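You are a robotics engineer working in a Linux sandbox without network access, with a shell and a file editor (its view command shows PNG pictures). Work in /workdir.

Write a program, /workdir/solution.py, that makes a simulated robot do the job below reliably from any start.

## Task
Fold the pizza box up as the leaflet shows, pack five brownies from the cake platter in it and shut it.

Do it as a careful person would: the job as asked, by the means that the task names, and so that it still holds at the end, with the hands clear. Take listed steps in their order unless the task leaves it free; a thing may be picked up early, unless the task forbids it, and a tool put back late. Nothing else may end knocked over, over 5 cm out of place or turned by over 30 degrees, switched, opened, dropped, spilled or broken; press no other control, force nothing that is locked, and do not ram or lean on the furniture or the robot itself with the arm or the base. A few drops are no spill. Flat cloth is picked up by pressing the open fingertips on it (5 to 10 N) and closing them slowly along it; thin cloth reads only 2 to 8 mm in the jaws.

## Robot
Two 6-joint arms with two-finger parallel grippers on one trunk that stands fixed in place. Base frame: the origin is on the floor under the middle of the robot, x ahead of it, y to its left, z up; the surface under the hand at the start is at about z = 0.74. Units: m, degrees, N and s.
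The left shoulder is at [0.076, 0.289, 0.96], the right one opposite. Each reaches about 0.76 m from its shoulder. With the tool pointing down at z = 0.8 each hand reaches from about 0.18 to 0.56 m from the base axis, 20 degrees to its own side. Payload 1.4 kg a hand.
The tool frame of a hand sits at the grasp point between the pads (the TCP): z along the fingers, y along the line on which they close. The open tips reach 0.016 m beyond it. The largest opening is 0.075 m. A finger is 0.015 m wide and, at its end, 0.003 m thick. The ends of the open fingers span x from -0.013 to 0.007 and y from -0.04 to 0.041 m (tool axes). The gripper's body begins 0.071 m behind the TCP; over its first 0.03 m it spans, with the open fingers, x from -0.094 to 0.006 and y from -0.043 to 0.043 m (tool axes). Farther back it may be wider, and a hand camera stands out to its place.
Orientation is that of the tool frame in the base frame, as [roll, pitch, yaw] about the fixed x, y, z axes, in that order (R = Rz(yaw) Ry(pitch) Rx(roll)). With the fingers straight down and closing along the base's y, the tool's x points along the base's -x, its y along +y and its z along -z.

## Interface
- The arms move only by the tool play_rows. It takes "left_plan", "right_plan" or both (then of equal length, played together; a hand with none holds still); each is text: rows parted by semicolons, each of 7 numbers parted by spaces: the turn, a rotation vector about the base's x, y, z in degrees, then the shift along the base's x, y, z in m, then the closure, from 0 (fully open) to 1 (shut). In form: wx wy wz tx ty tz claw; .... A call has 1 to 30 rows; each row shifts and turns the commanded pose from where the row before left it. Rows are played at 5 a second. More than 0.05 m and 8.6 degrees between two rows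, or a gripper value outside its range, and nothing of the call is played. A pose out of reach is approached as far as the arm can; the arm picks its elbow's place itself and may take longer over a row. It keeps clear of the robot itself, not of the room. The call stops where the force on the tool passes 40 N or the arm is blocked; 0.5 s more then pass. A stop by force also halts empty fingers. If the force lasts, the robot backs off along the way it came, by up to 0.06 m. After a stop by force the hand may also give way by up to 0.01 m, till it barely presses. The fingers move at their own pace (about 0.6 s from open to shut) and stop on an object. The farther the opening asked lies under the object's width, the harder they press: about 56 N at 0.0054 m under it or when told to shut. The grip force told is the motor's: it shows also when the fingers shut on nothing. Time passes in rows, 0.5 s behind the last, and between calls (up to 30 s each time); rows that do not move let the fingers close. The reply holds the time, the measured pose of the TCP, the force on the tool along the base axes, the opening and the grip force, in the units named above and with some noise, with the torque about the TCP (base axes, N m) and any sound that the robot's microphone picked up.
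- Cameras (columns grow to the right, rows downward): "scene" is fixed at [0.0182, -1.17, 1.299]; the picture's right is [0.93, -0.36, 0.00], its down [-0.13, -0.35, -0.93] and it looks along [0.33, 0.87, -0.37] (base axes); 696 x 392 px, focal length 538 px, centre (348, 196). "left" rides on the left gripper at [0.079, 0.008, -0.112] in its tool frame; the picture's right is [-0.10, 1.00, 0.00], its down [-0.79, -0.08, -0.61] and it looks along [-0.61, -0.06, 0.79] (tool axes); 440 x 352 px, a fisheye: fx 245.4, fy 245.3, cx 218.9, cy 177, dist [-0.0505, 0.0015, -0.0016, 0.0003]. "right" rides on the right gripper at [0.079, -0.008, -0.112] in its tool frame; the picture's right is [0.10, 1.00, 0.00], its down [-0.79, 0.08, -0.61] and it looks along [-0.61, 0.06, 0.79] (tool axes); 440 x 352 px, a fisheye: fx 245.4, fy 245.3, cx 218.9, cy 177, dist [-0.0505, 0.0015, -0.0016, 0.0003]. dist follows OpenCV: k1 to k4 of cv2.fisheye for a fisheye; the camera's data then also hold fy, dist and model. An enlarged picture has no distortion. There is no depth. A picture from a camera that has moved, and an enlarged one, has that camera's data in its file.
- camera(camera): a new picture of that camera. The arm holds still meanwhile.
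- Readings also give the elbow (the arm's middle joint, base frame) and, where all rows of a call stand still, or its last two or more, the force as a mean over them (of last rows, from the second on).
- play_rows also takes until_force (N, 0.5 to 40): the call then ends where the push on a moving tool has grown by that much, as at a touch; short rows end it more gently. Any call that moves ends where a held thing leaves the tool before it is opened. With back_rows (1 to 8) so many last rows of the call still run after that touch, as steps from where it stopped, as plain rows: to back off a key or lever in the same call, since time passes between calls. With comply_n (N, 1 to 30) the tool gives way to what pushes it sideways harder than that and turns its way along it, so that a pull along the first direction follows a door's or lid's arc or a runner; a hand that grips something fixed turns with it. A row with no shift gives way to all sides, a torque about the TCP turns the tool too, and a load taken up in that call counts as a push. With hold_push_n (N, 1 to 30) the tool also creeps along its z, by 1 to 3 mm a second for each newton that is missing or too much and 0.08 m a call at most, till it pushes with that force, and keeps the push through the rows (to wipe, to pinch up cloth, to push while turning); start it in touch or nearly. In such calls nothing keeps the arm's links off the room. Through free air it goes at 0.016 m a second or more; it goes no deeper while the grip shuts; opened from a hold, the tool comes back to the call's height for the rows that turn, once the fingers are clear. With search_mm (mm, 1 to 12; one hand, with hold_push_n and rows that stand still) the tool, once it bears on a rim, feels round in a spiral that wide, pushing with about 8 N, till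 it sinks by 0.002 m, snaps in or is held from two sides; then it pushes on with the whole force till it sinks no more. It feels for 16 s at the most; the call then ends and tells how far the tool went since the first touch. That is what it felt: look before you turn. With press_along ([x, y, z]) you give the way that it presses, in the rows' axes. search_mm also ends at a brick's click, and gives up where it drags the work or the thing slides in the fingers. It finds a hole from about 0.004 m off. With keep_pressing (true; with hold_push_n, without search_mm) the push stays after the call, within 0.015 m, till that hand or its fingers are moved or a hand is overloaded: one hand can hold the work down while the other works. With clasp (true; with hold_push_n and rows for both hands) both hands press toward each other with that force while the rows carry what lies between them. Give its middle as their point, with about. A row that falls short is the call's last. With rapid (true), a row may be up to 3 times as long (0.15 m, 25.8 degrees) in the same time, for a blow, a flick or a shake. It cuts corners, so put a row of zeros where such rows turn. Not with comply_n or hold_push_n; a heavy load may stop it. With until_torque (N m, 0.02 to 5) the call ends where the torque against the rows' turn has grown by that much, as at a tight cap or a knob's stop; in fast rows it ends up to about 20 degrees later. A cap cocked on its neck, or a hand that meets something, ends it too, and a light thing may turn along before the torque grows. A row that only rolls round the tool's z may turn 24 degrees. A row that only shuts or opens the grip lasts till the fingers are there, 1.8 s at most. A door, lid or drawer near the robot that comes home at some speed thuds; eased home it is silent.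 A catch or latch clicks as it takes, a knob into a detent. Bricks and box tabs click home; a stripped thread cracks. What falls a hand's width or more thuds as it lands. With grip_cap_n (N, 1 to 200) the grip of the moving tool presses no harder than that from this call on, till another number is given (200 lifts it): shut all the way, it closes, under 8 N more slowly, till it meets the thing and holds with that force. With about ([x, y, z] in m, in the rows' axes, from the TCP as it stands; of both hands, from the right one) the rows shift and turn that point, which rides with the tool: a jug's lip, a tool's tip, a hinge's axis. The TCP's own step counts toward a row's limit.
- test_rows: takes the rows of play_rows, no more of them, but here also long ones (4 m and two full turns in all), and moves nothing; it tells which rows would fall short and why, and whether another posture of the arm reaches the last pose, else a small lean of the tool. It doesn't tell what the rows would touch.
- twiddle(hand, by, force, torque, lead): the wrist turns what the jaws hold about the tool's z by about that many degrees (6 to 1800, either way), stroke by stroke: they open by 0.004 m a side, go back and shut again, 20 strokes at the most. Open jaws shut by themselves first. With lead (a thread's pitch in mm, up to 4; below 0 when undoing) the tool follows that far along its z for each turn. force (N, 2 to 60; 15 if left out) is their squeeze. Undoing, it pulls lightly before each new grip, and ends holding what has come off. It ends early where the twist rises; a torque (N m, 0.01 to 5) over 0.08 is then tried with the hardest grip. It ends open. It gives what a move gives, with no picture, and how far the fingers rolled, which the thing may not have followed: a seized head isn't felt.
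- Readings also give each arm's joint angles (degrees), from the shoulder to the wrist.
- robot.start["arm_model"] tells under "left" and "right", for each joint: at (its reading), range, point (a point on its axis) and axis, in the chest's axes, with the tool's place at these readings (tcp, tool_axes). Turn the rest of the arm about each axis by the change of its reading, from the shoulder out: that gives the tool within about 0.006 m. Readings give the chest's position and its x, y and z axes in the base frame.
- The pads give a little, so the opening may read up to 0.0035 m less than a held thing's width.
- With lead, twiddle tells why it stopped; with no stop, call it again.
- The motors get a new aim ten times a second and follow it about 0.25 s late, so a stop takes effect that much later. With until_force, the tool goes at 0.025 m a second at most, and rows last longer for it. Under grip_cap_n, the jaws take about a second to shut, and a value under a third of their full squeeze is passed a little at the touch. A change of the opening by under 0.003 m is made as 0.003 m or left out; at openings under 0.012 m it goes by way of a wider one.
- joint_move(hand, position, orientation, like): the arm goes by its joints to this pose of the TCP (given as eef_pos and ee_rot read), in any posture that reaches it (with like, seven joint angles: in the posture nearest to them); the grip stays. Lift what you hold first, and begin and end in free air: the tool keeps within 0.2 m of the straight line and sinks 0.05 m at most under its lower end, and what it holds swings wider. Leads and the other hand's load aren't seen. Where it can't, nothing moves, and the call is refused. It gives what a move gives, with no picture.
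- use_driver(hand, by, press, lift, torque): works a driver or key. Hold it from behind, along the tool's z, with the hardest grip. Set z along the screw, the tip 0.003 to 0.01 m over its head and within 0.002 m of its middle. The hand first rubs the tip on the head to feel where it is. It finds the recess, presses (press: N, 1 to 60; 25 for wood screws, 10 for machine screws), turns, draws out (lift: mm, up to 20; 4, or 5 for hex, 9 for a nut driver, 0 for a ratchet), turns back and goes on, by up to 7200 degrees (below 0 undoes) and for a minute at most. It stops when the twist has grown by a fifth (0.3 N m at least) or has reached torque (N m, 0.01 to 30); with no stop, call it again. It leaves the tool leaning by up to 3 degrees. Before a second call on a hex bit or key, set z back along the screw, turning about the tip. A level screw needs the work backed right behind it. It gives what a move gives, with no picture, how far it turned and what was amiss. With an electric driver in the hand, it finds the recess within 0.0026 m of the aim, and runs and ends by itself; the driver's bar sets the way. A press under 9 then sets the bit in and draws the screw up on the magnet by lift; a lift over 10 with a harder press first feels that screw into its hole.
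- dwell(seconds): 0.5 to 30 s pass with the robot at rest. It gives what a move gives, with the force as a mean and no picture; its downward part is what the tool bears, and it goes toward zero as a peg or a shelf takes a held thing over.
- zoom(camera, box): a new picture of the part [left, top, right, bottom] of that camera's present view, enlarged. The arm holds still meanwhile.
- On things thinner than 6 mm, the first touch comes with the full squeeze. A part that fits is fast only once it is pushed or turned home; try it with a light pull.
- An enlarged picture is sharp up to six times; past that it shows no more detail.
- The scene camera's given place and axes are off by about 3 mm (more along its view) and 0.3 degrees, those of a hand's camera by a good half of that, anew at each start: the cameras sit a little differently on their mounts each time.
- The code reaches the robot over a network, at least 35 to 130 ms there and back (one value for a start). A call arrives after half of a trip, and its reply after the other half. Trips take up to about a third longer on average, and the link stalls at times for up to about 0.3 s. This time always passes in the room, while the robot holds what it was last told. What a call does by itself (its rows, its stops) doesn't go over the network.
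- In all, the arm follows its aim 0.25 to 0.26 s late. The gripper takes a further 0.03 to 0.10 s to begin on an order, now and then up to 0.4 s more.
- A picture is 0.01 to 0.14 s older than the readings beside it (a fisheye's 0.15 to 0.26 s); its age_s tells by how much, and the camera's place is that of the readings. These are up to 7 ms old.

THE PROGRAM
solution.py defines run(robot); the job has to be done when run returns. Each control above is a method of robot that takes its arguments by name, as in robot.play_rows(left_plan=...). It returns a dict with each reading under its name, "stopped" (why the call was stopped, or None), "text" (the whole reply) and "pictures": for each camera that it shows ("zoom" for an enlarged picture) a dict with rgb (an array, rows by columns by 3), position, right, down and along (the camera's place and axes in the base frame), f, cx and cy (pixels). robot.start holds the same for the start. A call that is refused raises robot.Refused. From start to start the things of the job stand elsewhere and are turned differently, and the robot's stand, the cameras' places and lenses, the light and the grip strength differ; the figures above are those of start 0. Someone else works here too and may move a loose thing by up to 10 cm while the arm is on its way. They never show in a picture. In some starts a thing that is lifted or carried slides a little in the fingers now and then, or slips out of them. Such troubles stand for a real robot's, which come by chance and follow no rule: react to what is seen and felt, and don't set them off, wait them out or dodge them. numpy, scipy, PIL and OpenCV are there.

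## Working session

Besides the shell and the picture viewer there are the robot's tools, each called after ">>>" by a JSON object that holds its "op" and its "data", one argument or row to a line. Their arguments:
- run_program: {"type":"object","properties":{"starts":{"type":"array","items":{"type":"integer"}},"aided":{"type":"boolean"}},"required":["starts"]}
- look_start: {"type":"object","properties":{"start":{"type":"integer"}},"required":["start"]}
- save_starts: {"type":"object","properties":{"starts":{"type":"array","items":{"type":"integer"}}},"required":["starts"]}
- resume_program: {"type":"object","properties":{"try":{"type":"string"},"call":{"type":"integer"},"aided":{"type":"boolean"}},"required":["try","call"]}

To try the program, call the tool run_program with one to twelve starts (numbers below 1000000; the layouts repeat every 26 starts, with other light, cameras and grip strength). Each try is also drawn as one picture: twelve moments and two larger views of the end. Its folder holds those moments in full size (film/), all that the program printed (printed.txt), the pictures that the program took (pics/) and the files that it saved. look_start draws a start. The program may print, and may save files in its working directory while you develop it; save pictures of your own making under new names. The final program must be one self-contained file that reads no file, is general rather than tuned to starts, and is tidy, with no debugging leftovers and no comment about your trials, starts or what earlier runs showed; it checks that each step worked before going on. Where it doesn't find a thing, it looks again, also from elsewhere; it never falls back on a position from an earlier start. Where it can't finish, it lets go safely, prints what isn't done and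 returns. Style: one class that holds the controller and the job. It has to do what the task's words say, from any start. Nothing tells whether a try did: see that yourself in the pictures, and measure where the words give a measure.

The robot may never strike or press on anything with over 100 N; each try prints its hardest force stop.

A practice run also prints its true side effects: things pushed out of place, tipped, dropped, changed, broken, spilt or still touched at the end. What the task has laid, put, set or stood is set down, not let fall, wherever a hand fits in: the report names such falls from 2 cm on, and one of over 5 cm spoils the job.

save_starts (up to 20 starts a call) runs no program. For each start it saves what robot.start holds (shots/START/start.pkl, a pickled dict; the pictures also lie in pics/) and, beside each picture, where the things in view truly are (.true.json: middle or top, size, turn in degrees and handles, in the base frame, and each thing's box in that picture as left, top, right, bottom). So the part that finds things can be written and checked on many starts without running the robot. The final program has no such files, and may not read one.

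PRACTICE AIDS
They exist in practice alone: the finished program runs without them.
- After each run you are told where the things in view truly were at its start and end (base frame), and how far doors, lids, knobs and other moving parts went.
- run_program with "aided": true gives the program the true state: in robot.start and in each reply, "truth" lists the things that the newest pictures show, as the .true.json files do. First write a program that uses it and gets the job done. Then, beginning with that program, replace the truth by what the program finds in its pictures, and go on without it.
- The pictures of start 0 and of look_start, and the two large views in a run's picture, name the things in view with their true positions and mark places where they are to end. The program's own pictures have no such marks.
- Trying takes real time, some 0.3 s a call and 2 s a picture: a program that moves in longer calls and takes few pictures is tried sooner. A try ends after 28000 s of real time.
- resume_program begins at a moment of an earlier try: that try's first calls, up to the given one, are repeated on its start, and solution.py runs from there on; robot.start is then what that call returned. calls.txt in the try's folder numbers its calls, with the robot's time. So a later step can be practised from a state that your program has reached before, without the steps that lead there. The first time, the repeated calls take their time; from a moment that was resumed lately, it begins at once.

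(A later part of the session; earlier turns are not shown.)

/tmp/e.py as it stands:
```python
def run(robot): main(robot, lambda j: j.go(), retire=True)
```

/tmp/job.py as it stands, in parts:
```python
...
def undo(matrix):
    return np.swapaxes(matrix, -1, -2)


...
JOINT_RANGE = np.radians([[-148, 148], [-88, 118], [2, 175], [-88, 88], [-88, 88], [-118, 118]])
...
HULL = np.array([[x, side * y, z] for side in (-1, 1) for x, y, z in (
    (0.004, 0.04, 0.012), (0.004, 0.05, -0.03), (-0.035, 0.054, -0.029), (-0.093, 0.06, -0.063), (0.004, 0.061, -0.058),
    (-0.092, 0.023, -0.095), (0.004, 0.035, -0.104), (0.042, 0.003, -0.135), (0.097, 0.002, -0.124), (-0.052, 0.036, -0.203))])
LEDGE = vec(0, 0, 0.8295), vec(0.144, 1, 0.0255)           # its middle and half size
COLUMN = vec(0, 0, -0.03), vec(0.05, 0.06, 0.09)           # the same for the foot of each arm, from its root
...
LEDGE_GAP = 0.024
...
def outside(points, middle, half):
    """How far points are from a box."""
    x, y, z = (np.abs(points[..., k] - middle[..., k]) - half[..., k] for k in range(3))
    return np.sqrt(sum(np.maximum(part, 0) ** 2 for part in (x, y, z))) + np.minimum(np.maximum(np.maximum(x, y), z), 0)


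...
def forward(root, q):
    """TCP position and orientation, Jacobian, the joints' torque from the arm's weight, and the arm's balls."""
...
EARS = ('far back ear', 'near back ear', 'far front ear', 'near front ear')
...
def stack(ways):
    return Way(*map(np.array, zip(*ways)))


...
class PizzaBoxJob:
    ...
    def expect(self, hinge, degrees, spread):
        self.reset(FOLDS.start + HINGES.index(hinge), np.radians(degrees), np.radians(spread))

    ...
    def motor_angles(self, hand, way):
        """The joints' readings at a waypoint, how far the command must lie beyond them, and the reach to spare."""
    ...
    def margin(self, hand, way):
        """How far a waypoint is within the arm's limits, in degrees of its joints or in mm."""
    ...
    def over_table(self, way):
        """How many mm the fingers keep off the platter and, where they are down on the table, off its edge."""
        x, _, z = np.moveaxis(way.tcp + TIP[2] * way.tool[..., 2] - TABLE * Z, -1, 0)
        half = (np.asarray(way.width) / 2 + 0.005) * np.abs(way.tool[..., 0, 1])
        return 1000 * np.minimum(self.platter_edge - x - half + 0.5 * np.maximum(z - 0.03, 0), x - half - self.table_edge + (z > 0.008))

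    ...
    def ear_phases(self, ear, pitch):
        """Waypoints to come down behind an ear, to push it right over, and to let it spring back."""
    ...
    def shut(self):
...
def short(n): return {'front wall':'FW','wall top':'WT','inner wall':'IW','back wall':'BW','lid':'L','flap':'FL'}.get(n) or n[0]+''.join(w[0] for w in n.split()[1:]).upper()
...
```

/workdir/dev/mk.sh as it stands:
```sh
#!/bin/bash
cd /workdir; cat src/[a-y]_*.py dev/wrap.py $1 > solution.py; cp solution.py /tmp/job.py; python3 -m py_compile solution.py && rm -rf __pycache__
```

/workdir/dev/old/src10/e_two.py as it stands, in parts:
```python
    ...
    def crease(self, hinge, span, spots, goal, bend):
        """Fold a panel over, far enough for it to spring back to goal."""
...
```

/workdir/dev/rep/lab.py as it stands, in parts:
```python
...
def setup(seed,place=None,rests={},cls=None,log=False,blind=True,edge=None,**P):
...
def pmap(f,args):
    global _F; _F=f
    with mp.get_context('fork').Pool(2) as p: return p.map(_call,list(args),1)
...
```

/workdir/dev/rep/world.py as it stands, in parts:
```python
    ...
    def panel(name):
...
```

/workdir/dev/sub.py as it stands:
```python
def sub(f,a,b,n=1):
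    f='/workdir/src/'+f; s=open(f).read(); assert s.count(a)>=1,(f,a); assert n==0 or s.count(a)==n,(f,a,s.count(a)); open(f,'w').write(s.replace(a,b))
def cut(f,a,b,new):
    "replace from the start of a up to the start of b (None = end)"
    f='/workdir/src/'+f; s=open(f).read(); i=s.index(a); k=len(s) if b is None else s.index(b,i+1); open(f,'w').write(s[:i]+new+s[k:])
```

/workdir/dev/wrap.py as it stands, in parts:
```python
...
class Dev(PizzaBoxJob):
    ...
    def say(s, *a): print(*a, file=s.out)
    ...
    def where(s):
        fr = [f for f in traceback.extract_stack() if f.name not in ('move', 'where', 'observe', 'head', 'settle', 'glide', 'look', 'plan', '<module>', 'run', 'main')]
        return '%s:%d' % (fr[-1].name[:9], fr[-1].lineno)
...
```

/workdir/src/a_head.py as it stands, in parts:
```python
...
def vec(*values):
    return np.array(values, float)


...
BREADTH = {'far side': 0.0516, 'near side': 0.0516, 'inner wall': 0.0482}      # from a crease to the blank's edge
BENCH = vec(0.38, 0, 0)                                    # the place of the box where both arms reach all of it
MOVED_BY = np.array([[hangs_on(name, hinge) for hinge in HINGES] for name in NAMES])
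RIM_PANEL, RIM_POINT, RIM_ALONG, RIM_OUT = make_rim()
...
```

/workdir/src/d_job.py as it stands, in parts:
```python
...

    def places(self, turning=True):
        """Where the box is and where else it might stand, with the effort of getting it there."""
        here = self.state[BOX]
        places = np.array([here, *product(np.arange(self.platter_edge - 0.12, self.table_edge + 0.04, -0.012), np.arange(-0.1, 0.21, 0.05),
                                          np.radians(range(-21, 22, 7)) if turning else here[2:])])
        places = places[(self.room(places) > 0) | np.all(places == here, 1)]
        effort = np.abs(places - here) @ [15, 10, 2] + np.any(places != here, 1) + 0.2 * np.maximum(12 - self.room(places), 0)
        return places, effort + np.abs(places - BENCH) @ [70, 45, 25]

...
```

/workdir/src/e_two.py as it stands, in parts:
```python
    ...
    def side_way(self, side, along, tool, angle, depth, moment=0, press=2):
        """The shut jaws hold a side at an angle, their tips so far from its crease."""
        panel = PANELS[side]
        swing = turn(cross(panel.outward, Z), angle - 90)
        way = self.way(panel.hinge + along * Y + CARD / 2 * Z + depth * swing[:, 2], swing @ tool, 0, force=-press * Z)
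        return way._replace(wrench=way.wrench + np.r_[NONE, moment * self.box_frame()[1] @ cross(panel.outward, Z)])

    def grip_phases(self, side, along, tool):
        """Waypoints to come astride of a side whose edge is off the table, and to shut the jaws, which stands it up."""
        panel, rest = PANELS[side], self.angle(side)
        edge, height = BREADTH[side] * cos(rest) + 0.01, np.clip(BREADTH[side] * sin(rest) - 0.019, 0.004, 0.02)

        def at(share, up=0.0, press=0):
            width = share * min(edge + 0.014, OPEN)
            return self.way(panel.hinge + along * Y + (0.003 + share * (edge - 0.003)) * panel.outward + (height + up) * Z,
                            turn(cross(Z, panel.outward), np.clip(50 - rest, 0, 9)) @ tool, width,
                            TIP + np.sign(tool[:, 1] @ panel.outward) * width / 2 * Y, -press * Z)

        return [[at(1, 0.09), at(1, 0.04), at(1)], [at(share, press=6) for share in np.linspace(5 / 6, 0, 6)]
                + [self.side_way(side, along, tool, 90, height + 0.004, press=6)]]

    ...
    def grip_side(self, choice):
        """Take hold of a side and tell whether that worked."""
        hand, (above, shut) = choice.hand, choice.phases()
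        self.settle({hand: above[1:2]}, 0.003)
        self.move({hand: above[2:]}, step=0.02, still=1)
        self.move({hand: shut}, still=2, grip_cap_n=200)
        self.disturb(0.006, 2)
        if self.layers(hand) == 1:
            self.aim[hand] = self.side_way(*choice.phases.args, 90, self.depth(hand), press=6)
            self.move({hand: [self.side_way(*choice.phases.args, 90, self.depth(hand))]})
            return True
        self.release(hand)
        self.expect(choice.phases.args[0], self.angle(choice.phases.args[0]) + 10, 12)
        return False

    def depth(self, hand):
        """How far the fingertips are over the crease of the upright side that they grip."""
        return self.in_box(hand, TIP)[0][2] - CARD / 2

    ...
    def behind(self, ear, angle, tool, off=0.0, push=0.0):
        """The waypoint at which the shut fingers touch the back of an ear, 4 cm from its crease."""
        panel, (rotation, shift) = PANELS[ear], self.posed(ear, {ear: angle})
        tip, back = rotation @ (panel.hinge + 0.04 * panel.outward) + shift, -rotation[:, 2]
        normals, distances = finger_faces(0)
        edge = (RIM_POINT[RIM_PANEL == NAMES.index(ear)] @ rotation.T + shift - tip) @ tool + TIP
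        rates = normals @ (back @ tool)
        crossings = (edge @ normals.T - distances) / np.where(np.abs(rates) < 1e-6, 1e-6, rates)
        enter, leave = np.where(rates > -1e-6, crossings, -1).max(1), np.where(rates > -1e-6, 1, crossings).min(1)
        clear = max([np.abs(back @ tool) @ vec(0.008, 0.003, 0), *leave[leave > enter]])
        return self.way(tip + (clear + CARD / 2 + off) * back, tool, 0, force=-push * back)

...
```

```bash
cd /workdir; cat dev/rep/lab.py; cat /tmp/s3.py; cat /tmp/s4.py; cat dev/wrap.py
```

```text
# stage experiments in the replica, with an oracle in place of the pictures
import sys,os,time,io; os.environ['OMP_NUM_THREADS']=os.environ['OPENBLAS_NUM_THREADS']='1'
sys.path[:0]=['/workdir/dev/rep','/tmp']
import world, job, multiprocessing as mp
from job import *
cv2.setNumThreads(1); os.makedirs('/tmp/rep/x',exist_ok=True); os.chdir('/tmp/rep/x')
class Lab(Dev):
    NOISE=1.0; ANGLE=2.0
    def keep(s): pass
    def learn_fingertips(s,*a): pass
    def snap(s,hand): s.reading={**s.reading,**s.robot.camera(camera=hand)}; return s.reading['pictures'][hand]
    def observe(s,hand,picture):
        if not s.w.blind: return super().observe(hand,picture)
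        w,r=s.w,s.rng; o,R=w.box(); p=w.place(); tilt=np.arcsin(-R[2,1]); s.reset(TILT,tilt if s.state[TILT] else 0,0.01*(s.state[TILT]>0))
        o=o+R@(0.103*Y)-turn(Z,p[2])@(0.103*Y)
        s.reset(BOX,vec(*o[:2],np.radians(p[2]))+(s.bias+r.normal(size=3)*.6)*vec(.0012,.0012,.006)*s.NOISE,[.001,.001,.005])
        for h,a in w.angles().items():
            if s.doubt(h)>1 or abs(a-s.angle(h))>5: s.expect(h,a+r.normal()*s.ANGLE*(abs(a)>3),2)
        s.sighted.add(hand); s.say(s.head(),'SEE'); return True
    def jump(s,hand,way):
        q=s.motor_angles(hand,way)[0]; s.w.put_hand(hand,*forward(s.root[hand],q)[:2],way.width); s.w.advance(.1); s.reading=s.w.reply(); s.rebase(hand,way.width,True)
    def shot(s,text=''):
        if s.views is None: return
        im=np.concatenate([s.w.view(**v) for v in s.views],0); a=s.w.angles()
        for k,t in enumerate(('%.1f %s'%(s.w.t,text),' '.join('%s%.0f'%(n,s.A(n)) for n in s.show))): cv2.putText(im,t,(2,11+12*k),0,.38,(255,255,0),1)
        s.frames.append(im)
    def film(s,every,views,show):
        s.views,s.show=views,show; s.next=0
        def hook(w):
            if every and w.t>=s.next: s.next=w.t+every; s.shot()
        s.w.hook=hook
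    def save(s,cols=5,name='/tmp/a.png',pick=slice(None)):
        F=s.frames[pick]; F=F+[0*F[0]]*(-len(F)%cols); cv2.imwrite(name,np.concatenate([np.concatenate(F[i:i+cols],1) for i in range(0,len(F),cols)],0)[...,::-1])
    def A(s,*names): a=s.w.angles(); return vec(*[a[n] for n in HINGES if short(n) in names]) if len(names)>1 else [a[n] for n in HINGES if short(n)==names[0]][0]
    def peak(s,name):
        i=[short(n) for n in HINGES].index(name); v=np.degrees(s.w.peak[i]); s.w.peak[i]=-9; return v
def setup(seed,place=None,rests={},cls=None,log=False,blind=True,edge=None,**P):
    w=world.World(seed,blind=blind,**P); rests={[n for n in HINGES if short(n)==k][0]:v for k,v in rests.items()}
    if edge is not None:
        dx=edge-(w.m.geom('platter').pos[0]-.035)
        for g in ('table','platter'): w.m.geom(g).pos[0]+=dx
        for i in range(5): w.d.qpos[w.m.jnt_qposadr[w.m.body('b%d'%i).jntadr[0]]]+=dx
        w.m.bvh_aabb[w.m.body_bvhadr[0]:][:w.m.body_bvhnum[0],3]+=abs(dx)
    j=(cls or Lab)(w); j.w=w; j.rng=r=np.random.default_rng(seed+77); j.bias=r.normal(size=3); j.frames=[]; j.views=None
    j.out=sys.stdout if log is True else open(log or '/dev/null','w')
    for h in HANDS:
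        j.reset(ARM[h],w.err[h]+np.r_[np.zeros(12),r.normal(size=3)*.001*j.NOISE,np.zeros(6)],ARM_SPREAD*.1); j.jump(h,Way(vec(.3,.45*SIDE[h],.98),attitude(),OPEN,np.zeros(6)))
    if place is not None or rests: w.set_box(w.place() if place is None else vec(*place),rests); w.advance(.6)
    j.platter_edge=w.m.geom('platter').pos[0]-.036; j.table_edge=j.platter_edge-.35
    j.loose=[vec(*w.d.body('b%d'%i).xpos[:2],0,.9) for i in range(5)]
    b=w.blind; w.blind=True; j.observe('left',None); j.observe('right',None); w.blind=b; w.peak[:]=0; j.reading=w.reply(); return j
def _call(a):
    try: return _F(*a) if isinstance(a,tuple) else _F(a)
    except GiveUp as e: return 'GIVEUP %s'%e
def pmap(f,args):
    global _F; _F=f
    with mp.get_context('fork').Pool(2) as p: return p.map(_call,list(args),1)
def tips(j,h):
    p,R=j.w.tool(h); o,B=j.w.box(); w=j.w.d.qpos[j.w.fq[h]]
    return [((p+R@vec(-.001,k*(w[i]+.001),.016)-o)@B*1e3) for i,k in enumerate((1,-1))]
def con(j,least=.5,skip=('table',)):
    nm=lambda n:short(n) if n in HINGES else n.replace('left','L').replace('right','R')
    return ' '.join('%s/%s:%.0f'%(nm(a),nm(b),v) for (a,b),v in j.w.contacts(least).items() if not(('table' in (a,b) or 'platter' in (a,b)) and not(a[:4] in('left','righ') or b[:4] in('left','righ'))))
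def sweep(f,ranges,n,seed0=0,fmt='%5.2f',bins=4):
    """f(seed, params) -> score(s). Prints the mean score in each quarter of each parameter's range."""
    r=np.random.default_rng(seed0+5); K=[{k:(v[r.integers(len(v))] if isinstance(v,list) else r.uniform(*v)) for k,v in ranges.items()} for _ in range(n)]
    t=time.time(); R=pmap(f,[(seed0+i,k) for i,k in enumerate(K)]); ok=[i for i,x in enumerate(R) if not isinstance(x,str)]; S=np.array([R[i] for i in ok],float).reshape(len(ok),-1); K=[K[i] for i in ok]
    print('n',len(ok),'of',n,'mean',*[fmt%v for v in S.mean(0)],'%.0fs'%(time.time()-t)); pickle.dump((K,S,ok),open('/tmp/sweep.pkl','wb'))
    for k,v in ranges.items():
        b=np.array([v.index(x[k]) if isinstance(v,list) else int((x[k]-v[0])/(v[1]-v[0])*bins) for x in K]); m=len(v) if isinstance(v,list) else bins
        print('%-8s %-18s'%(k,str(v).replace(' ','')),' | '.join(' '.join(fmt%S[b==i,c].mean() for i in range(m) if (b==i).any()) for c in range(S.shape[1])),flush=True)
    return K,S
def vary(seed):
    r=np.random.default_rng(seed+999); return dict(imp=r.choice([.995,.998,.999]),impratio=r.choice([3,10,30]),density=r.uniform(.5,.85))
def marg(cond=lambda k,s,i:True,fmt='%5.2f',bins=4):
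    K,S,ok=pickle.load(open('/tmp/sweep.pkl','rb')); I=[n for n in range(len(K)) if cond(K[n],S[n],ok[n])]; K=[K[n] for n in I]; S=S[I]; print('n',len(I),'mean',*[fmt%v for v in S.mean(0)])
    for k in K[0]:
        v=[x[k] for x in K]; u=sorted(set(v),key=str if isinstance(v[0],str) else None); b=np.array([u.index(x) for x in v]) if len(u)<8 else np.argsort(np.argsort(v))*bins//len(v)
        print('%-8s %-18s'%(k,str(u).replace(' ','') if len(u)<8 else '%.3g..%.3g'%(u[0],u[-1])),' | '.join(' '.join(fmt%S[b==i,c].mean() for i in range(b.max()+1)) for c in range(S.shape[1])))
exec(open('/workdir/dev/rep/lab.py').read())
def trial(seed,last=2,log=None,**P):
    j=setup(seed,log=log or '/tmp/rep/x/log%d.txt'%seed,**{**vary(seed),**P}); j.stage=1; p0=j.w.place(); r=''; t=time.process_time()
    try: j.go(last)
    except GiveUp as e: r=str(e)
    L=open(j.out.name).read() if log is None else ''
    return '%d pe%.2f %s>%s t%.0f pinch%d drag%d %s ev%d %s cpu%.0f'%(seed,j.platter_edge,(p0*[1e3,1e3,1]).round(),(j.w.place()*[1e3,1e3,1]).round(),j.w.t,len(re.findall('arrange.* [lr] (?:far|near|wall) ',L)),len(re.findall('PLAN make_way',L))//2,' '.join('%s%.0f'%(short(n),a) for n,a in j.w.angles().items() if abs(a)>4),len(j.w.events),r,time.process_time()-t)
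exec(open('/workdir/dev/rep/lab.py').read())
def trial(seed,**P):
    r=np.random.default_rng(seed); pe=[.48,.53,.58,.63,.68][seed%5]; x=min(.38,pe-.137)
    j=setup(seed,(x+r.uniform(-.006,.004),r.uniform(-.015,.015),r.uniform(-2,2)),dict(fS=r.uniform(72,82),nS=r.uniform(72,82),IW=20,**{k:r.uniform(-40,0) for k in ('fFE','fBE','nFE','nBE')}),edge=pe,log='/tmp/rep/x/log%d.txt'%seed,**{**vary(seed),**P}); p0=j.w.place(); e=''
    try: j.fold_ears()
    except GiveUp as x: e=str(x)
    L=open(j.out.name).read()
    return '%d pe%.2f %s>%s t%.0f n%d mv%d %s ev%d %s'%(seed,j.platter_edge,(p0*[1e3,1e3,1]).round(),(j.w.place()*[1e3,1e3,1]).round(),j.w.t,len(re.findall('arrange.* [lr] (?:far|near|wall) ',L)),len(re.findall('PLAN make_way',L))//2,' '.join('%s%.0f'%(short(n),a) for n,a in j.w.angles().items() if abs(a)>4),len(j.w.events),e)


# ---------------------------------------------------------------- DEV
import os, sys, pickle, glob, traceback
np.set_printoptions(precision=1, suppress=True, linewidth=220)
START = int(re.findall(r'start(\d+)', os.getcwd())[-1]) if 'start' in os.getcwd() else -1
START_DRY = '/dry' in os.getcwd()
def short(n): return {'front wall':'FW','wall top':'WT','inner wall':'IW','back wall':'BW','lid':'L','flap':'FL'}.get(n) or n[0]+''.join(w[0] for w in n.split()[1:]).upper()
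def own(n): return n[10:].replace('left', 'far').replace('right', 'near').replace('lid wing', 'wing').replace('lid flap', 'flap')
def pad(j):
    n = TILT + 1 - len(j.state); j.state = np.pad(j.state, (0, n)); j.spread = np.pad(j.spread, (0, n))
class Spy:
    def __init__(s, robot):
        s.r, s.start, s.n, s.Refused = robot, robot.start, 0, robot.Refused
        s.ang, s.seen, s.box, s.br, s.t, s.tilt = {}, {}, None, [], 0, 0; s.trace = [(0, 'start', {}, {a: b for a, b in robot.start.items() if a not in ('pictures', 'truth')})]; s.take(robot.start)
    def take(s, r):
        s.t = r.get('time_s', s.t); T = r.get('truth') or []
        s.seen = {own(t['name']): t['now'] for t in T if 'now' in t}; s.ang.update(s.seen)
        for t in T:
            if t['name'] == 'pizza box': s.box = vec(*t['centre'][:2], (t['yaw'] + 360) % 360 - 180); s.tilt = t['tilt']
        b = [t for t in T if t['name'] == 'brownie']
        if b: s.br = b
    def __getattr__(s, name):
        def f(**k):
            r = getattr(s.r, name)(**k); s.n += 1; s.take(r); s.last = r; s.trace.append((s.n, name, k, {a: b for a, b in r.items() if a not in ('pictures', 'truth')})); return r
        return f
class Dev(PizzaBoxJob):
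    SAVE = None
    def __init__(s, robot, resume=None):
        s.out = open('log.txt', 'w', buffering=1); s.snaps = {}; s.pics = []; s.told = {}
        super().__init__(Spy(robot))
        if resume:
            S = pickle.load(open(glob.glob('/workdir/runs/%s_start%d' % (resume, START))[0] + '/snaps.pkl', 'rb'))
            t = min(S, key=lambda t: abs(t - robot.start['time_s'])); d = pickle.loads(S[t]); s.robot.n = d.pop('n'); s.robot.ang = {**d.pop('ang'), **s.robot.ang}
            d['aim'] = {h: Way(*w) for h, w in d['aim'].items()}; d['bracing'] = set(d['bracing']); s.__dict__.update(d); pad(s); s.snaps[t] = S[t]; s.say('resumed at call', s.robot.n, 't', t, robot.start['time_s'])
    def say(s, *a): print(*a, file=s.out)
    def keep(s):
        d = {k: v for k, v in s.__dict__.items() if k not in ('robot', 'out', 'snaps', 'pics', 'told', 'hold', 'out_dir')}
        d['aim'] = {h: tuple(w) for h, w in s.aim.items()}
        d['reading'] = {k: v for k, v in s.reading.items() if k != 'pictures'}
        s.snaps[s.robot.t] = pickle.dumps({**d, 'n': s.robot.n, 'ang': dict(s.robot.ang)})
    def where(s):
        fr = [f for f in traceback.extract_stack() if f.name not in ('move', 'where', 'observe', 'head', 'settle', 'glide', 'look', 'plan', '<module>', 'run', 'main')]
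        return '%s:%d' % (fr[-1].name[:9], fr[-1].lineno)
    def head(s):
        R = s.robot; ch = {n: v for n, v in R.seen.items() if abs(v - s.told.get(n, 0)) >= 1}; s.told.update(ch)
        b = '' if R.box is None else ' B%.0f,%.0f,%.1f%s' % (R.box[0] * 1e3, R.box[1] * 1e3, R.box[2], ' tilt%s' % R.tilt if R.tilt else '')
        if b == s.told.get('b'): b = ''
        else: s.told['b'] = b
        return '#%d t%.0f %s%s %s' % (R.n, R.t, s.where(), b, ' '.join('%s=%.0f' % (short(n), v) for n, v in ch.items()))
    def move(s, plans, *a, **k):
        ok = super().move(plans, *a, **k); o = ''
        if START_DRY:
            for h, w in plans.items():
                m = s.margin(h, stack(w))
                if m.min() < 2: o += ' MARG%s%.0f@%d/%d' % (h[0], m.min(), m.argmin(), len(m))
            g = s.between(s.occupied('left', s.aim['left'], True), s.occupied('right', s.aim['right'], True))
            if g < 5: o += ' GAP%.0f' % g
        for h in plans:
            p, T = s.in_box(h, TIP + (s.FINGER(h) if hasattr(s, 'FINGER') else 0)); F = np.array(s.reading[h + '_contact_force']) @ s.box_frame()[1]
            o += ' |%s %.0f,%.0f,%.0f w%.1f g%.0f F%.0f,%.0f,%.0f' % (h[0], *p * 1e3, s.width(h) * 1e3, s.reading[h + '_gripper_force'], *F)
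        x = [l for l in s.reading['text'].split('\n') if 'out of reach' in l or 'ound' in l[:8] or 'hear' in l or 'lick' in l]
        s.say(s.head() + o, (s.reading['stopped'] or '')[-110:], *[l[-150:] for l in x]); s.keep()
        return ok
    def rebase(s, *a, **k):
        super().rebase(*a, **k)
        if len(s.aim) == 2: s.keep()
    def observe(s, hand, picture):
        s.pics.append(dict(n=s.robot.n, hand=hand, pic=picture, state=s.state.copy(), spread=s.spread.copy(), reading={k: v for k, v in s.reading.items() if k not in ('pictures', 'truth')}, aim=dict(s.aim), sighted=set(s.sighted), ang=dict(s.robot.ang), box=s.robot.box))
        ok = super().observe(hand, picture); R = s.robot; e = s.state[BOX]
        A = ' '.join('%s~%.0f(%.0f)±%.0f' % (short(n), s.angle(n), R.ang.get(n, 0), s.doubt(n)) for n in HINGES if max(abs(s.angle(n)), abs(R.ang.get(n, 0))) > 1.5)
        s.say(s.head(), 'SEE', hand[0], 'ok' if ok else 'FAIL', '%.2f %d %s' % (s.match[0], s.match[1], 'anew' * s.match[2]), 'est %.0f,%.0f,%.1f' % (e[0] * 1e3, e[1] * 1e3, np.degrees(e[2])), A); s.keep()
        return ok
    def plan(s, choices, places=None, *a):
        import time; t = time.process_time(); sc, c, p = r = super().plan(choices, places, *a); A = getattr(c.phases, 'args', ())[:4]
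        eul = lambda T: Rotation.from_matrix(T @ np.diag([-1., 1, -1])).as_euler('zxy', degrees=True).round()
        if len(choices) > 1 or places is not None or s.where().startswith('arrange'): s.say('PLAN', s.where(), 's%.0f %s %s' % (sc, (p * [1e3, 1e3, 57.3]).round() if places is not None else '-', c.hand[0]), *[eul(x) if np.ndim(x) == 2 else x for x in A], 'cpu%.1f' % (time.process_time() - t))
        return r
    def settle(s, plans, tolerance=0.002, **k):
        ok = super().settle(plans, tolerance, **k)
        if not ok: s.say('MISS', *['%s %.0f' % (h[0], 1e3 * np.linalg.norm(s.aim[h].tcp - w[-1].tcp)) for h, w in plans.items()])
        return ok
    def go(s, last=99):
        s.stage = getattr(s, 'stage', 0)
        for name, step in s.steps()[s.stage:last]:
            step(); s.stage += 1; s.mark('stage%d' % s.stage)
            if s.stage == 1: s.say('EDGES table %.3f platter %.3f loose' % (s.table_edge, s.platter_edge), np.array(s.loose) * [1e3, 1e3, 1, 10])
            pickle.dump(s.snaps, open('snaps.pkl', 'wb'))
    def mark(s, tag):
        R = s.robot; m = 'MARK %s #%d t%.0f ' % (tag, R.n, R.t) + ' '.join('%s=%.0f' % (short(n), v) for n, v in R.ang.items() if abs(v) > 1.5); s.say(m); START >= 0 and print(m if tag in ('stop', 'end') else ' '.join(m.split()[1:4]), end='; '); s.keep()
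def main(robot, steps, resume=None, cls=None, retire=False):
    j = (cls or Dev)(robot, resume)
    try: steps(j)
    except GiveUp as e: print('GIVEUP', e); j.say('GIVEUP', e)
    except Exception: print(traceback.format_exc()[-700:]); j.say(traceback.format_exc())
    if retire:
        try: j.mark('stop'); j.retire()
        except Exception: print(traceback.format_exc()[-700:]); j.say(traceback.format_exc())
    j.mark('end'); pickle.dump(j.robot.trace, open('trace.pkl', 'wb')); pickle.dump(j.snaps, open('snaps.pkl', 'wb')); pickle.dump([{**p, 'aim': {h: tuple(w) for h, w in p['aim'].items()}} for p in j.pics], open('pics.pkl', 'wb'))
```

```bash
cd /workdir; dev/mk.sh /tmp/e.py; cat > /tmp/t.py <<'EOF'
exec(open('/workdir/dev/rep/lab.py').read())
def parts(j,hand,way):
    q, give, spare = j.motor_angles(hand, way)
    tcp, tool, *_, balls = forward(j.root[hand], q + give)
    hull = tcp[..., None, :] + HULL @ undo(tool)
    ledge = (outside(hull, *LEDGE) - LEDGE_GAP - 0.012 * (np.abs(hull[..., 1]) > 0.22)).min(-1)
    col = outside(hull - j.root[hand], *COLUMN).min(-1) - LEDGE_GAP
    jo=np.degrees(np.minimum(q+give-JOINT_RANGE[:,0],JOINT_RANGE[:,1]-q-give))
    return 'ledge %.0f@%d col %.0f spare %.0f joints %s table %.0f@%d'%(ledge.min()*1e3,ledge.argmin(),col.min()*1e3,spare.min()*1e3,jo.min(0).round(),j.over_table(way).min(),j.over_table(way).argmin())
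for x,pe in ((.38,.58),(.343,.48)):
  for a in (-35,-10):
    j=setup(0,(x,0,0),dict(fS=78,nS=78,IW=20,fFE=a,nFE=a,fBE=a,nBE=a),edge=pe)
    for e in EARS: j.expect(e,a,4)
    for e in EARS:
        for p in (0,12,24):
            W=stack([w for ph in j.ear_phases(e,p) for w in ph]); h='left' if 'front' in e else 'right'
            print(x,a,short(e),p,parts(j,h,W))
EOF
python3 /tmp/t.py
```

```text
0.38 -35 fBE 0 ledge 193@10 col 252 spare -32 joints [124.  32.  13.  -3.  86.  32.] table 48@2
0.38 -35 fBE 12 ledge 160@10 col 226 spare 14 joints [122.  53.  43.  22.  83.  30.] table 46@2
0.38 -35 fBE 24 ledge 133@10 col 205 spare 45 joints [119.  64.  62.  46.  77.  30.] table 41@2
0.38 -35 nBE 0 ledge 11@2 col 73 spare 47 joints [102.  82.  41.  32.  86.  73.] table 257@17
0.38 -35 nBE 12 ledge -12@2 col 67 spare 47 joints [98. 88. 32. 45. 80. 70.] table 257@17
0.38 -35 nBE 24 ledge -40@2 col 63 spare 47 joints [94. 84. 23. 57. 70. 66.] table 256@17
0.38 -35 fFE 0 ledge 215@10 col 271 spare -33 joints [124.  34.  10.   1.  85.  35.] table 52@2
0.38 -35 fFE 12 ledge 186@10 col 251 spare 10 joints [122.  54.  36.  24.  84.  33.] table 48@2
0.38 -35 fFE 24 ledge 162@10 col 236 spare 45 joints [119.  64.  64.  49.  77.  32.] table 42@2
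0.38 -35 nFE 0 ledge 17@2 col 98 spare 47 joints [102.  82.  46.  35.  85.  75.] table 259@17
0.38 -35 nFE 12 ledge -4@2 col 95 spare 47 joints [98. 88. 37. 47. 80. 72.] table 259@17
0.38 -35 nFE 24 ledge -30@2 col 94 spare 47 joints [94. 85. 29. 59. 70. 68.] table 258@17
0.38 -10 fBE 0 ledge 194@9 col 253 spare -19 joints [124.  32.  13.  -4.  86.  32.] table 55@2
0.38 -10 fBE 12 ledge 161@9 col 227 spare 24 joints [122.  56.  51.  26.  83.  30.] table 50@2
0.38 -10 fBE 24 ledge 134@9 col 206 spare 46 joints [119.  65.  62.  49.  77.  30.] table 42@2
0.38 -10 nBE 0 ledge 10@2 col 72 spare 47 joints [102.  82.  39.  32.  86.  77.] table 259@17
0.38 -10 nBE 12 ledge -12@2 col 66 spare 47 joints [98. 88. 30. 45. 80. 74.] table 258@17
0.38 -10 nBE 24 ledge -40@2 col 61 spare 47 joints [93. 81. 22. 57. 70. 71.] table 258@17
0.38 -10 fFE 0 ledge 216@9 col 273 spare -21 joints [124.  34.  10.   0.  85.  35.] table 59@2
0.38 -10 fFE 12 ledge 187@9 col 252 spare 22 joints [122.  57.  46.  28.  84.  33.] table 52@2
0.38 -10 fFE 24 ledge 164@9 col 237 spare 46 joints [119.  67.  67.  51.  77.  32.] table 44@2
0.38 -10 nFE 0 ledge 14@2 col 97 spare 47 joints [102.  82.  44.  35.  85.  79.] table 261@17
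0.38 -10 nFE 12 ledge -6@2 col 94 spare 47 joints [98. 88. 36. 47. 81. 75.] table 260@17
0.38 -10 nFE 24 ledge -31@2 col 94 spare 47 joints [93. 82. 28. 59. 71. 72.] table 260@17
0.343 -35 fBE 0 ledge 158@10 col 219 spare 1 joints [122.  48.  30.   5.  86.  30.] table -15@2
0.343 -35 fBE 12 ledge 124@10 col 193 spare 45 joints [119.  62.  64.  31.  82.  28.] table -17@2
0.343 -35 fBE 24 ledge 97@10 col 173 spare 45 joints [117.  70.  53.  52.  76.  27.] table -22@2
0.343 -35 nBE 0 ledge 2@0 col 61 spare 47 joints [97. 86. 34. 35. 86. 68.] table 194@17
0.343 -35 nBE 12 ledge -12@2 col 54 spare 47 joints [93. 86. 26. 45. 79. 63.] table 194@17
0.343 -35 nBE 24 ledge -41@2 col 39 spare 47 joints [87. 80. 19. 54. 68. 58.] table 193@17
0.343 -35 fFE 0 ledge 180@10 col 239 spare 1 joints [122.  50.  25.   7.  85.  32.] table -11@2
0.343 -35 fFE 12 ledge 151@10 col 219 spare 43 joints [119.  63.  59.  34.  83.  31.] table -15@2
0.343 -35 fFE 24 ledge 126@10 col 204 spare 45 joints [116.  71.  57.  54.  76.  30.] table -21@2
0.343 -35 nFE 0 ledge 17@2 col 83 spare 47 joints [97. 86. 39. 38. 85. 70.] table 196@17
0.343 -35 nFE 12 ledge -3@2 col 83 spare 47 joints [93. 87. 32. 48. 79. 65.] table 196@17
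0.343 -35 nFE 24 ledge -29@2 col 74 spare 47 joints [86. 81. 25. 57. 68. 59.] table 195@17
0.343 -10 fBE 0 ledge 159@9 col 219 spare 15 joints [122.  53.  44.  11.  86.  30.] table -8@2
0.343 -10 fBE 12 ledge 125@9 col 194 spare 45 joints [119.  65.  67.  34.  82.  28.] table -13@2
0.343 -10 fBE 24 ledge 98@9 col 174 spare 45 joints [117.  72.  53.  54.  76.  27.] table -21@2
0.343 -10 nBE 0 ledge 1@0 col 50 spare 47 joints [97. 86. 32. 35. 86. 72.] table 196@17
0.343 -10 nBE 12 ledge -12@2 col 43 spare 47 joints [93. 83. 24. 45. 79. 67.] table 195@17
0.343 -10 nBE 24 ledge -40@2 col 36 spare 47 joints [88. 76. 18. 55. 69. 62.] table 195@17
0.343 -10 fFE 0 ledge 181@9 col 240 spare 13 joints [122.  54.  39.  14.  85.  33.] table -4@2
0.343 -10 fFE 12 ledge 152@9 col 220 spare 45 joints [119.  66.  65.  37.  83.  31.] table -11@2
0.343 -10 fFE 24 ledge 127@9 col 205 spare 46 joints [116.  73.  58.  57.  76.  30.] table -19@2
0.343 -10 nFE 0 ledge 15@2 col 83 spare 47 joints [97. 86. 37. 38. 85. 73.] table 198@17
0.343 -10 nFE 12 ledge -5@2 col 82 spare 47 joints [93. 83. 30. 48. 80. 69.] table 197@17
0.343 -10 nFE 24 ledge -30@2 col 73 spare 47 joints [88. 77. 24. 58. 69. 64.] table 197@17
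```

```bash
cd /workdir; cat > /tmp/t.py <<'EOF'
exec(open('/tmp/s3.py').read())
for r in pmap(trial,[(i,4) for i in range(6)]): print(r)
EOF
time python3 /tmp/t.py; grep -h "PLAN arrange" /tmp/rep/x/log[0-5].txt | grep ear | awk '{print $3,$5,$6,$7,$8,$9}' | sort | uniq -c | sort -k4 | head -60
```

```text
0 pe0.58 [427. -40.   3.]>[414.   4.  -0.] t215 pinch11 drag1 IW17 fS77 fFE84 fBE85 nS68 nFE88 nBE82 ev0  cpu34
1 pe0.53 [325. -22.  -5.]>[372.  -7.  -0.] t203 pinch0 drag0 IW10 fS80 fFE88 fBE84 nS76 nFE88 nBE88 ev4  cpu27
2 pe0.53 [351. -21.  -7.]>[359.  -0.  -0.] t224 pinch12 drag1 IW11 fS75 fFE90 fBE88 nS73 nFE84 nBE84 ev0  cpu28
3 pe0.58 [379. -87. -15.]>[379.  -4.   1.] t213 pinch10 drag0 IW10 fS78 fFE87 fBE83 nS72 nFE84 nBE89 ev9  cpu27
4 pe0.63 [474. 182.  -3.]>[375. -34.  -1.] t224 pinch9 drag0 WT5 IW13 fS78 fFE84 fBE82 nS76 nFE84 nBE85 ev4  cpu26
5 pe0.58 [426.  -3.   1.]>[376.  -9.   1.] t210 pinch10 drag0 IW14 fS72 fFE87 fBE90 nS72 nFE89 nBE86 ev6  cpu22
      1 s-33 r far back ear 12
      1 s9 r far back ear 12
      7 s10 r far back ear 12
      1 s8 l far front ear 12
      6 s10 l far front ear 12
      1 s8 l far front ear 24
      1 s11 r near back ear 0
      1 s6 r near back ear 0
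      1 s9 r near back ear 0
      3 s12 r near back ear 0
      1 s11 l near front ear 0
      5 s12 l near front ear 0
      1 s-36 l near front ear 12
      1 s5 r near side -0.035 [90.
      2 s11 r near side -0.035 [90.
      2 s6 r near side -0.07 [90.
      1 s20 l near side 0 [-90.
      1 s3 l near side 0 [90.
      1 s9 r near side 0 [90.
      3 s20 r near side 0 [90.
      1 s10 l near side 0.035 [-90.
      1 s20 l near side 0.035 [-90.
      1 s11 r near side 0.035 [90.
      1 s4 l near side 0.035 [90.
      1 s-2 l near side 0.07 [-90.
      1 s2 l near side 0.07 [-90.
      1 s9 r near side 0.07 [90.
real	1m27.796s
user	2m45.692s
sys	0m0.445s
```

```bash
cd /workdir; for f in $(grep -l -E "s-3[36] " /tmp/rep/x/log[0-5].txt); do echo $f; grep -n -B6 -A8 -E "s-3[36] .*ear" $f | cut -c1-200; done
```

```text
/tmp/rep/x/log0.txt
129-#107 t171 brace:943 B376,-18,0.7 fS=83 fFE=-38 |r -18,-79,1 w0.0 g42 F-1,-1,19 
130-#108 t171 brace:947  SEE
131-#109 t173 fold_ear:1132  |l 148,110,63 w0.0 g42 F-0,-1,-2 
132-#110 t178 fold_ear:1133 fS=69 fFE=158 fBE=87 nBE=84 |l 88,69,32 w0.0 g42 F-1,4,-1 
133-#111 t181 fold_ear:1134 fS=76 fFE=86 |l 60,115,112 w0.0 g42 F1,-1,-0 
134-#112 t181 fold_ear:1137  SEE
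135:PLAN arrange:864 s-36 - l near front ear 12 cpu0.1
136-#113 t183 let_go:954  |r -18,-80,101 w0.0 g42 F-2,-2,0 
137-PLAN make_way:880 s8 [411.   0.   0.] l near front ear 0 cpu0.1
138-PLAN make_way:884 s12 - l near side 0 [-90.   0.   0.] cpu0.0
139-#114 t186 park:791  |r -88,-429,225 w75.0 g0 F-1,2,-1 
140-#115 t188 make_way:886  |l -101,-3,112 w44.2 g0 F1,-2,0 
141-#116 t188 make_way:887  SEE
142-#117 t189 grip_side:1036  |l -104,1,60 w44.2 g0 F1,-0,-1 
143-#118 t191 grip_side:1037  |l -103,-1,20 w44.2 g0 F0,-0,-0 
/tmp/rep/x/log2.txt
83-#67 t110 pinch:984  |l -21,175,2 w75.0 g0 F-1,-2,23 
84-#68 t111 pinch:985 B386,9,-0.3  |l -22,173,2 w69.8 g8 F-2,-3,23 
85-#69 t113 pinch:990 WT=18 IW=34 |l -22,166,24 w63.1 g5 F-2,4,23 
86-#70 t116 pinch:992 B387,-1,-0.3 WT=2 IW=11 nS=77 |l -25,177,85 w75.0 g0 F-0,-0,0 
87-#71 t116 pinch:995 fS=82 SEE
88-MARK stage3 #71 t116 WT=2 IW=11 fS=82 fFE=-38 fBE=-35 nS=77 nFE=-20 nBE=-22
89:PLAN arrange:864 s-33 - r far back ear 12 cpu0.0
90-PLAN make_way:880 s7 [358.   0.   0.] r far back ear 12 cpu0.1
91-PLAN make_way:884 s12 - l near side 0 [-90.   0.   0.] cpu0.0
92-#72 t119 park:791  |r -88,-447,224 w73.6 g0 F-1,1,-0 
93-#73 t121 make_way:886 fBE=-36 nS=76 |l -101,-2,112 w34.8 g0 F0,-1,-1 
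94-#74 t121 make_way:887  SEE
95-#75 t123 grip_side:1036 fS=81 |l -100,0,59 w34.8 g0 F2,-0,0 
96-#76 t124 grip_side:1037  |l -99,-3,22 w34.8 g0 F-0,0,-0 
97-#77 t127 grip_side:1038 B381,1,-0.2 tilt2 fFE=-34 fW=1 nS=90 |l -105,5,10 w2.1 g42 F-3,-0,1 
```

```bash
cd /workdir; python3 - <<'EOF'
s=open('dev/wrap.py').read()
s=s.replace("""        return r
    def settle""","""        if sc < 0 and places is None and s.where().startswith('arrange'):
            for c2 in choices[:3]: s.say('   WHY', s.why(c2.hand, stack([w for ph in c2.phases() for w in ph])))
        return r
    def why(s, hand, way):
        q, give, spare = s.motor_angles(hand, way); tcp, tool, *_, balls = forward(s.root[hand], q + give); hull = tcp[..., None, :] + HULL @ undo(tool)
        P = dict(ledge=1e3 * (outside(hull, *LEDGE) - LEDGE_GAP - 0.012 * (np.abs(hull[..., 1]) > 0.22)).min(-1), col=1e3 * (outside(hull - s.root[hand], *COLUMN).min(-1) - LEDGE_GAP), spare=1e3 * spare, table=s.over_table(way), all=s.margin(hand, way))
        for k, v in enumerate(np.degrees(np.minimum(q + give - JOINT_RANGE[:, 0], JOINT_RANGE[:, 1] - q - give)).T): P['j%d' % (k + 1)] = v
        return ' '.join('%s%.0f@%d' % (k + '=', v.min(), v.argmin()) for k, v in P.items() if v.min() < 8)
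    def settle""")
open('dev/wrap.py','w').write(s)
EOF
dev/mk.sh /tmp/e.py; cat > /tmp/t.py <<'EOF'
exec(open('/tmp/s3.py').read())
for r in pmap(trial,[(i,4) for i in (0,2)]): print(r)
EOF
python3 /tmp/t.py; grep -h -B1 WHY /tmp/rep/x/log[02].txt
```

```text
0 pe0.58 [427. -40.   3.]>[414.   4.  -0.] t215 pinch10 drag1 IW17 fS77 fFE84 fBE85 nS68 nFE88 nBE82 ev0  cpu31
2 pe0.53 [351. -21.  -7.]>[359.  -0.  -0.] t224 pinch12 drag1 IW11 fS75 fFE90 fBE88 nS73 nFE84 nBE84 ev0  cpu28
PLAN arrange:864 s-36 - l near front ear 12 cpu0.1
   WHY ledge=6@2 table=-17@2 all=6@2
   WHY ledge=-11@2 all=-11@2
   WHY ledge=-35@2 all=-35@2
--
PLAN arrange:864 s-33 - r far back ear 12 cpu0.0
   WHY spare=-37@0 table=-8@2 all=-37@0 j4=-8@0
   WHY table=-10@2
   WHY table=-16@2
```

```bash
cd /workdir; cat > /tmp/p.py <<'EOF'
exec(open('/tmp/sub.py').read())
sub('e_two.py','''        """The waypoint at which the shut fingers touch the back of an ear, 4 cm from its crease."""''','''        """The waypoint at which the shut fingers touch the back of an ear."""''')
sub('e_two.py','''        tip, back = rotation @ (panel.hinge + 0.04 * panel.outward) + shift, -rotation[:, 2]
''','''        tip, back = rotation @ (panel.hinge + np.interp(angle, (-20, 30), (0.027, 0.04)) * panel.outward) + shift, -rotation[:, 2]
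        tip[2] = max(tip[2], 0.02)
''')
sub('e_two.py','''        def at(share, up=0.0, press=0):
            width = share''','''        bear = np.interp(rest, (35, 65), (6, 0))

        def at(share, up=0.0, press=0):
            width = share''')
sub('e_two.py','''[at(share, press=6) for share in np.linspace(5 / 6, 0, 6)]
                + [self.side_way(side, along, tool, 90, height + 0.004, press=6)]]''','''[at(share, press=bear) for share in np.linspace(5 / 6, 0, 6)]
                + [self.side_way(side, along, tool, 90, height + 0.004, press=bear)]]''')
sub('e_two.py','''90, self.depth(hand), press=6)
''','''90, self.depth(hand))._replace(wrench=shut[-1].wrench)
''')
sub('a_head.py','''BENCH = vec(0.38, 0, 0)                                    # the place of the box where both arms reach all of it
''','')
sub('d_job.py','''        return places, effort + np.abs(places - BENCH) @ [70, 45, 25]''','''        return places, effort + np.abs(places - self.bench()) @ [70, 45, 25]''')
sub('d_job.py','''    def places(self, turning=True):''','''    def bench(self):
        """The place of the box (x, y, yaw) where both arms reach all of it."""
        return vec(min(0.376, self.platter_edge - 0.141), 0, 0)

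    def places(self, turning=True):''')
sub('d_job.py','''np.arange(self.platter_edge - 0.12, self.table_edge + 0.04, -0.012)''','''self.bench()[0] + np.arange(-0.096, 0.15, 0.012)''')
EOF
python3 /tmp/p.py; dev/mk.sh /tmp/e.py; cat > /tmp/t.py <<'EOF'
exec(open('/tmp/s3.py').read())
for r in pmap(trial,[(i,4) for i in (0,2,6,8,13,7,9,22)]): print(r)
EOF
python3 /tmp/t.py; grep -h -B1 WHY /tmp/rep/x/log{0,2,6,8,13,7,9,22}.txt
```

```text
0 pe0.58 [427. -40.   3.]>[413.   9.   0.] t260 pinch11 drag1 IW9 fS73 fFE84 fBE83 nS68 nFE88 nBE80 ev3  cpu31
2 pe0.53 [351. -21.  -7.]>[354.  -8.   6.] t204 pinch12 drag0 IW12 fS74 fFE81 fBE90 nS73 nFE86 nBE83 ev5  cpu26
6 pe0.48 [ 280. -100.   11.]>[360.  -8.  -4.] t144 pinch0 drag0 fS82 fFE-27 fBE-33 nS31 ev7 the near side does not stay up cpu20
8 pe0.48 [287. -85.  -9.]>[368.   5.  -6.] t310 pinch11 drag1 IW10 fS80 fFE85 fBE85 nS83 nFE-27 nBE-18 ev11 an ear does not stay folded in cpu39
13 pe0.68 [ 476. -110.   -6.]>[372. -15.  -0.] t249 pinch10 drag3 IW15 fS79 fFE90 fBE92 nS73 nFE84 nBE84 ev3  cpu30
7 pe0.63 [446. 147.   0.]>[377.  -9.   1.] t224 pinch14 drag0 IW8 fS79 fFE90 fBE84 nS77 nFE89 nBE89 ev0  cpu30
9 pe0.53 [357.  60.   2.]>[385. -35.  -2.] t316 pinch11 drag0 IW12 fS77 fFE76 fBE79 nS81 nFE-21 nBE-25 ev7 an ear does not stay folded in cpu34
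22 pe0.48 [314.  57. -12.]>[338.  30.  -2.] t275 pinch11 drag2 IW15 fS75 fFE81 fBE83 nS74 nFE74 nBE83 ev10  cpu32
PLAN arrange:867 s-34 - r near back ear 0 cpu0.0
   WHY ledge=4@2 table=-11@2 all=4@2
   WHY ledge=-16@2 all=-16@2
   WHY ledge=-43@2 all=-43@2
--
PLAN arrange:867 s-26 - l far front ear 24 cpu0.0
   WHY spare=-70@0 table=6@2 all=-70@0 j4=1@0
   WHY spare=-26@0 table=-0@2 all=-26@0
   WHY table=-8@2
--
PLAN arrange:867 s-16 - l near front ear 0 cpu0.0
   WHY ledge=7@2 table=-5@2 all=7@2
   WHY ledge=-10@2 all=-10@2
   WHY ledge=-34@2 all=-34@2
--
PLAN arrange:867 s-35 - r near back ear 0 cpu0.1
   WHY ledge=-13@1 all=-13@1
   WHY ledge=-17@2 all=-17@2
   WHY ledge=-26@2 all=-26@2
--
PLAN arrange:867 s-5 - r near back ear 0 cpu0.1
   WHY ledge=-2@1 all=-2@1
   WHY ledge=-7@2 all=-7@2
   WHY ledge=-15@2 all=-15@2
--
PLAN arrange:867 s-26 - r near side 0 [90.  0.  0.] cpu0.1
   WHY spare=-58@9 table=-9@3 all=-58@9 j4=-20@11 j6=-16@7
   WHY spare=-109@9 table=-9@3 all=-109@9 j4=-18@11
   WHY spare=-40@9 table=-5@3 all=-40@9 j4=-21@11 j6=-12@7
--
PLAN arrange:867 s-25 - r near side 0 [-90.   0.   0.] cpu0.1
   WHY spare=-55@9 table=-8@3 all=-55@9 j4=-20@11 j6=-15@7
   WHY spare=-105@9 table=-8@3 all=-105@9 j4=-18@11
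   WHY spare=-37@9 table=-5@3 all=-37@9 j4=-21@11 j6=-12@7
--
PLAN arrange:867 s-22 - r near side 0 [-90.   0.   0.] cpu0.1
   WHY spare=-52@9 table=-7@3 all=-52@9 j4=-20@11 j6=-14@7
   WHY spare=-101@9 table=-7@3 all=-101@9 j4=-18@11
   WHY spare=-34@9 table=-4@3 all=-34@9 j4=-21@11 j6=-11@7
--
PLAN arrange:867 s-12 - l near side 0.07 [90.  0.  0.] cpu0.1
   WHY spare=5@9 table=-8@3 all=-11@11 j4=-11@11 j6=-1@8
   WHY spare=-31@9 table=-8@3 all=-31@9 j4=-21@11
   WHY spare=8@8 table=-3@3 all=-7@11 j4=-7@11 j6=4@8
--
PLAN arrange:867 s-46 - r near side 0.035 [90.  0.  0.] cpu0.0
   WHY ledge=-29@7 all=-29@7 j6=-28@0
   WHY ledge=-24@6 all=-24@6
   WHY ledge=-34@8 all=-34@8 j6=-24@0
--
PLAN arrange:867 s-22 - r near side 0.07 [90.  0.  0.] cpu0.0
   WHY ledge=-31@8 all=-31@8 j6=-20@0
   WHY ledge=-35@5 all=-35@5
   WHY ledge=-31@8 all=-31@8 j6=-14@8
--
PLAN arrange:867 s-0 - r near side 0.07 [90.  0.  0.] cpu0.0
   WHY ledge=-25@5 all=-25@5 j6=-11@8
   WHY ledge=-43@3 all=-43@3
   WHY ledge=-25@6 all=-25@6 j6=-5@8
```

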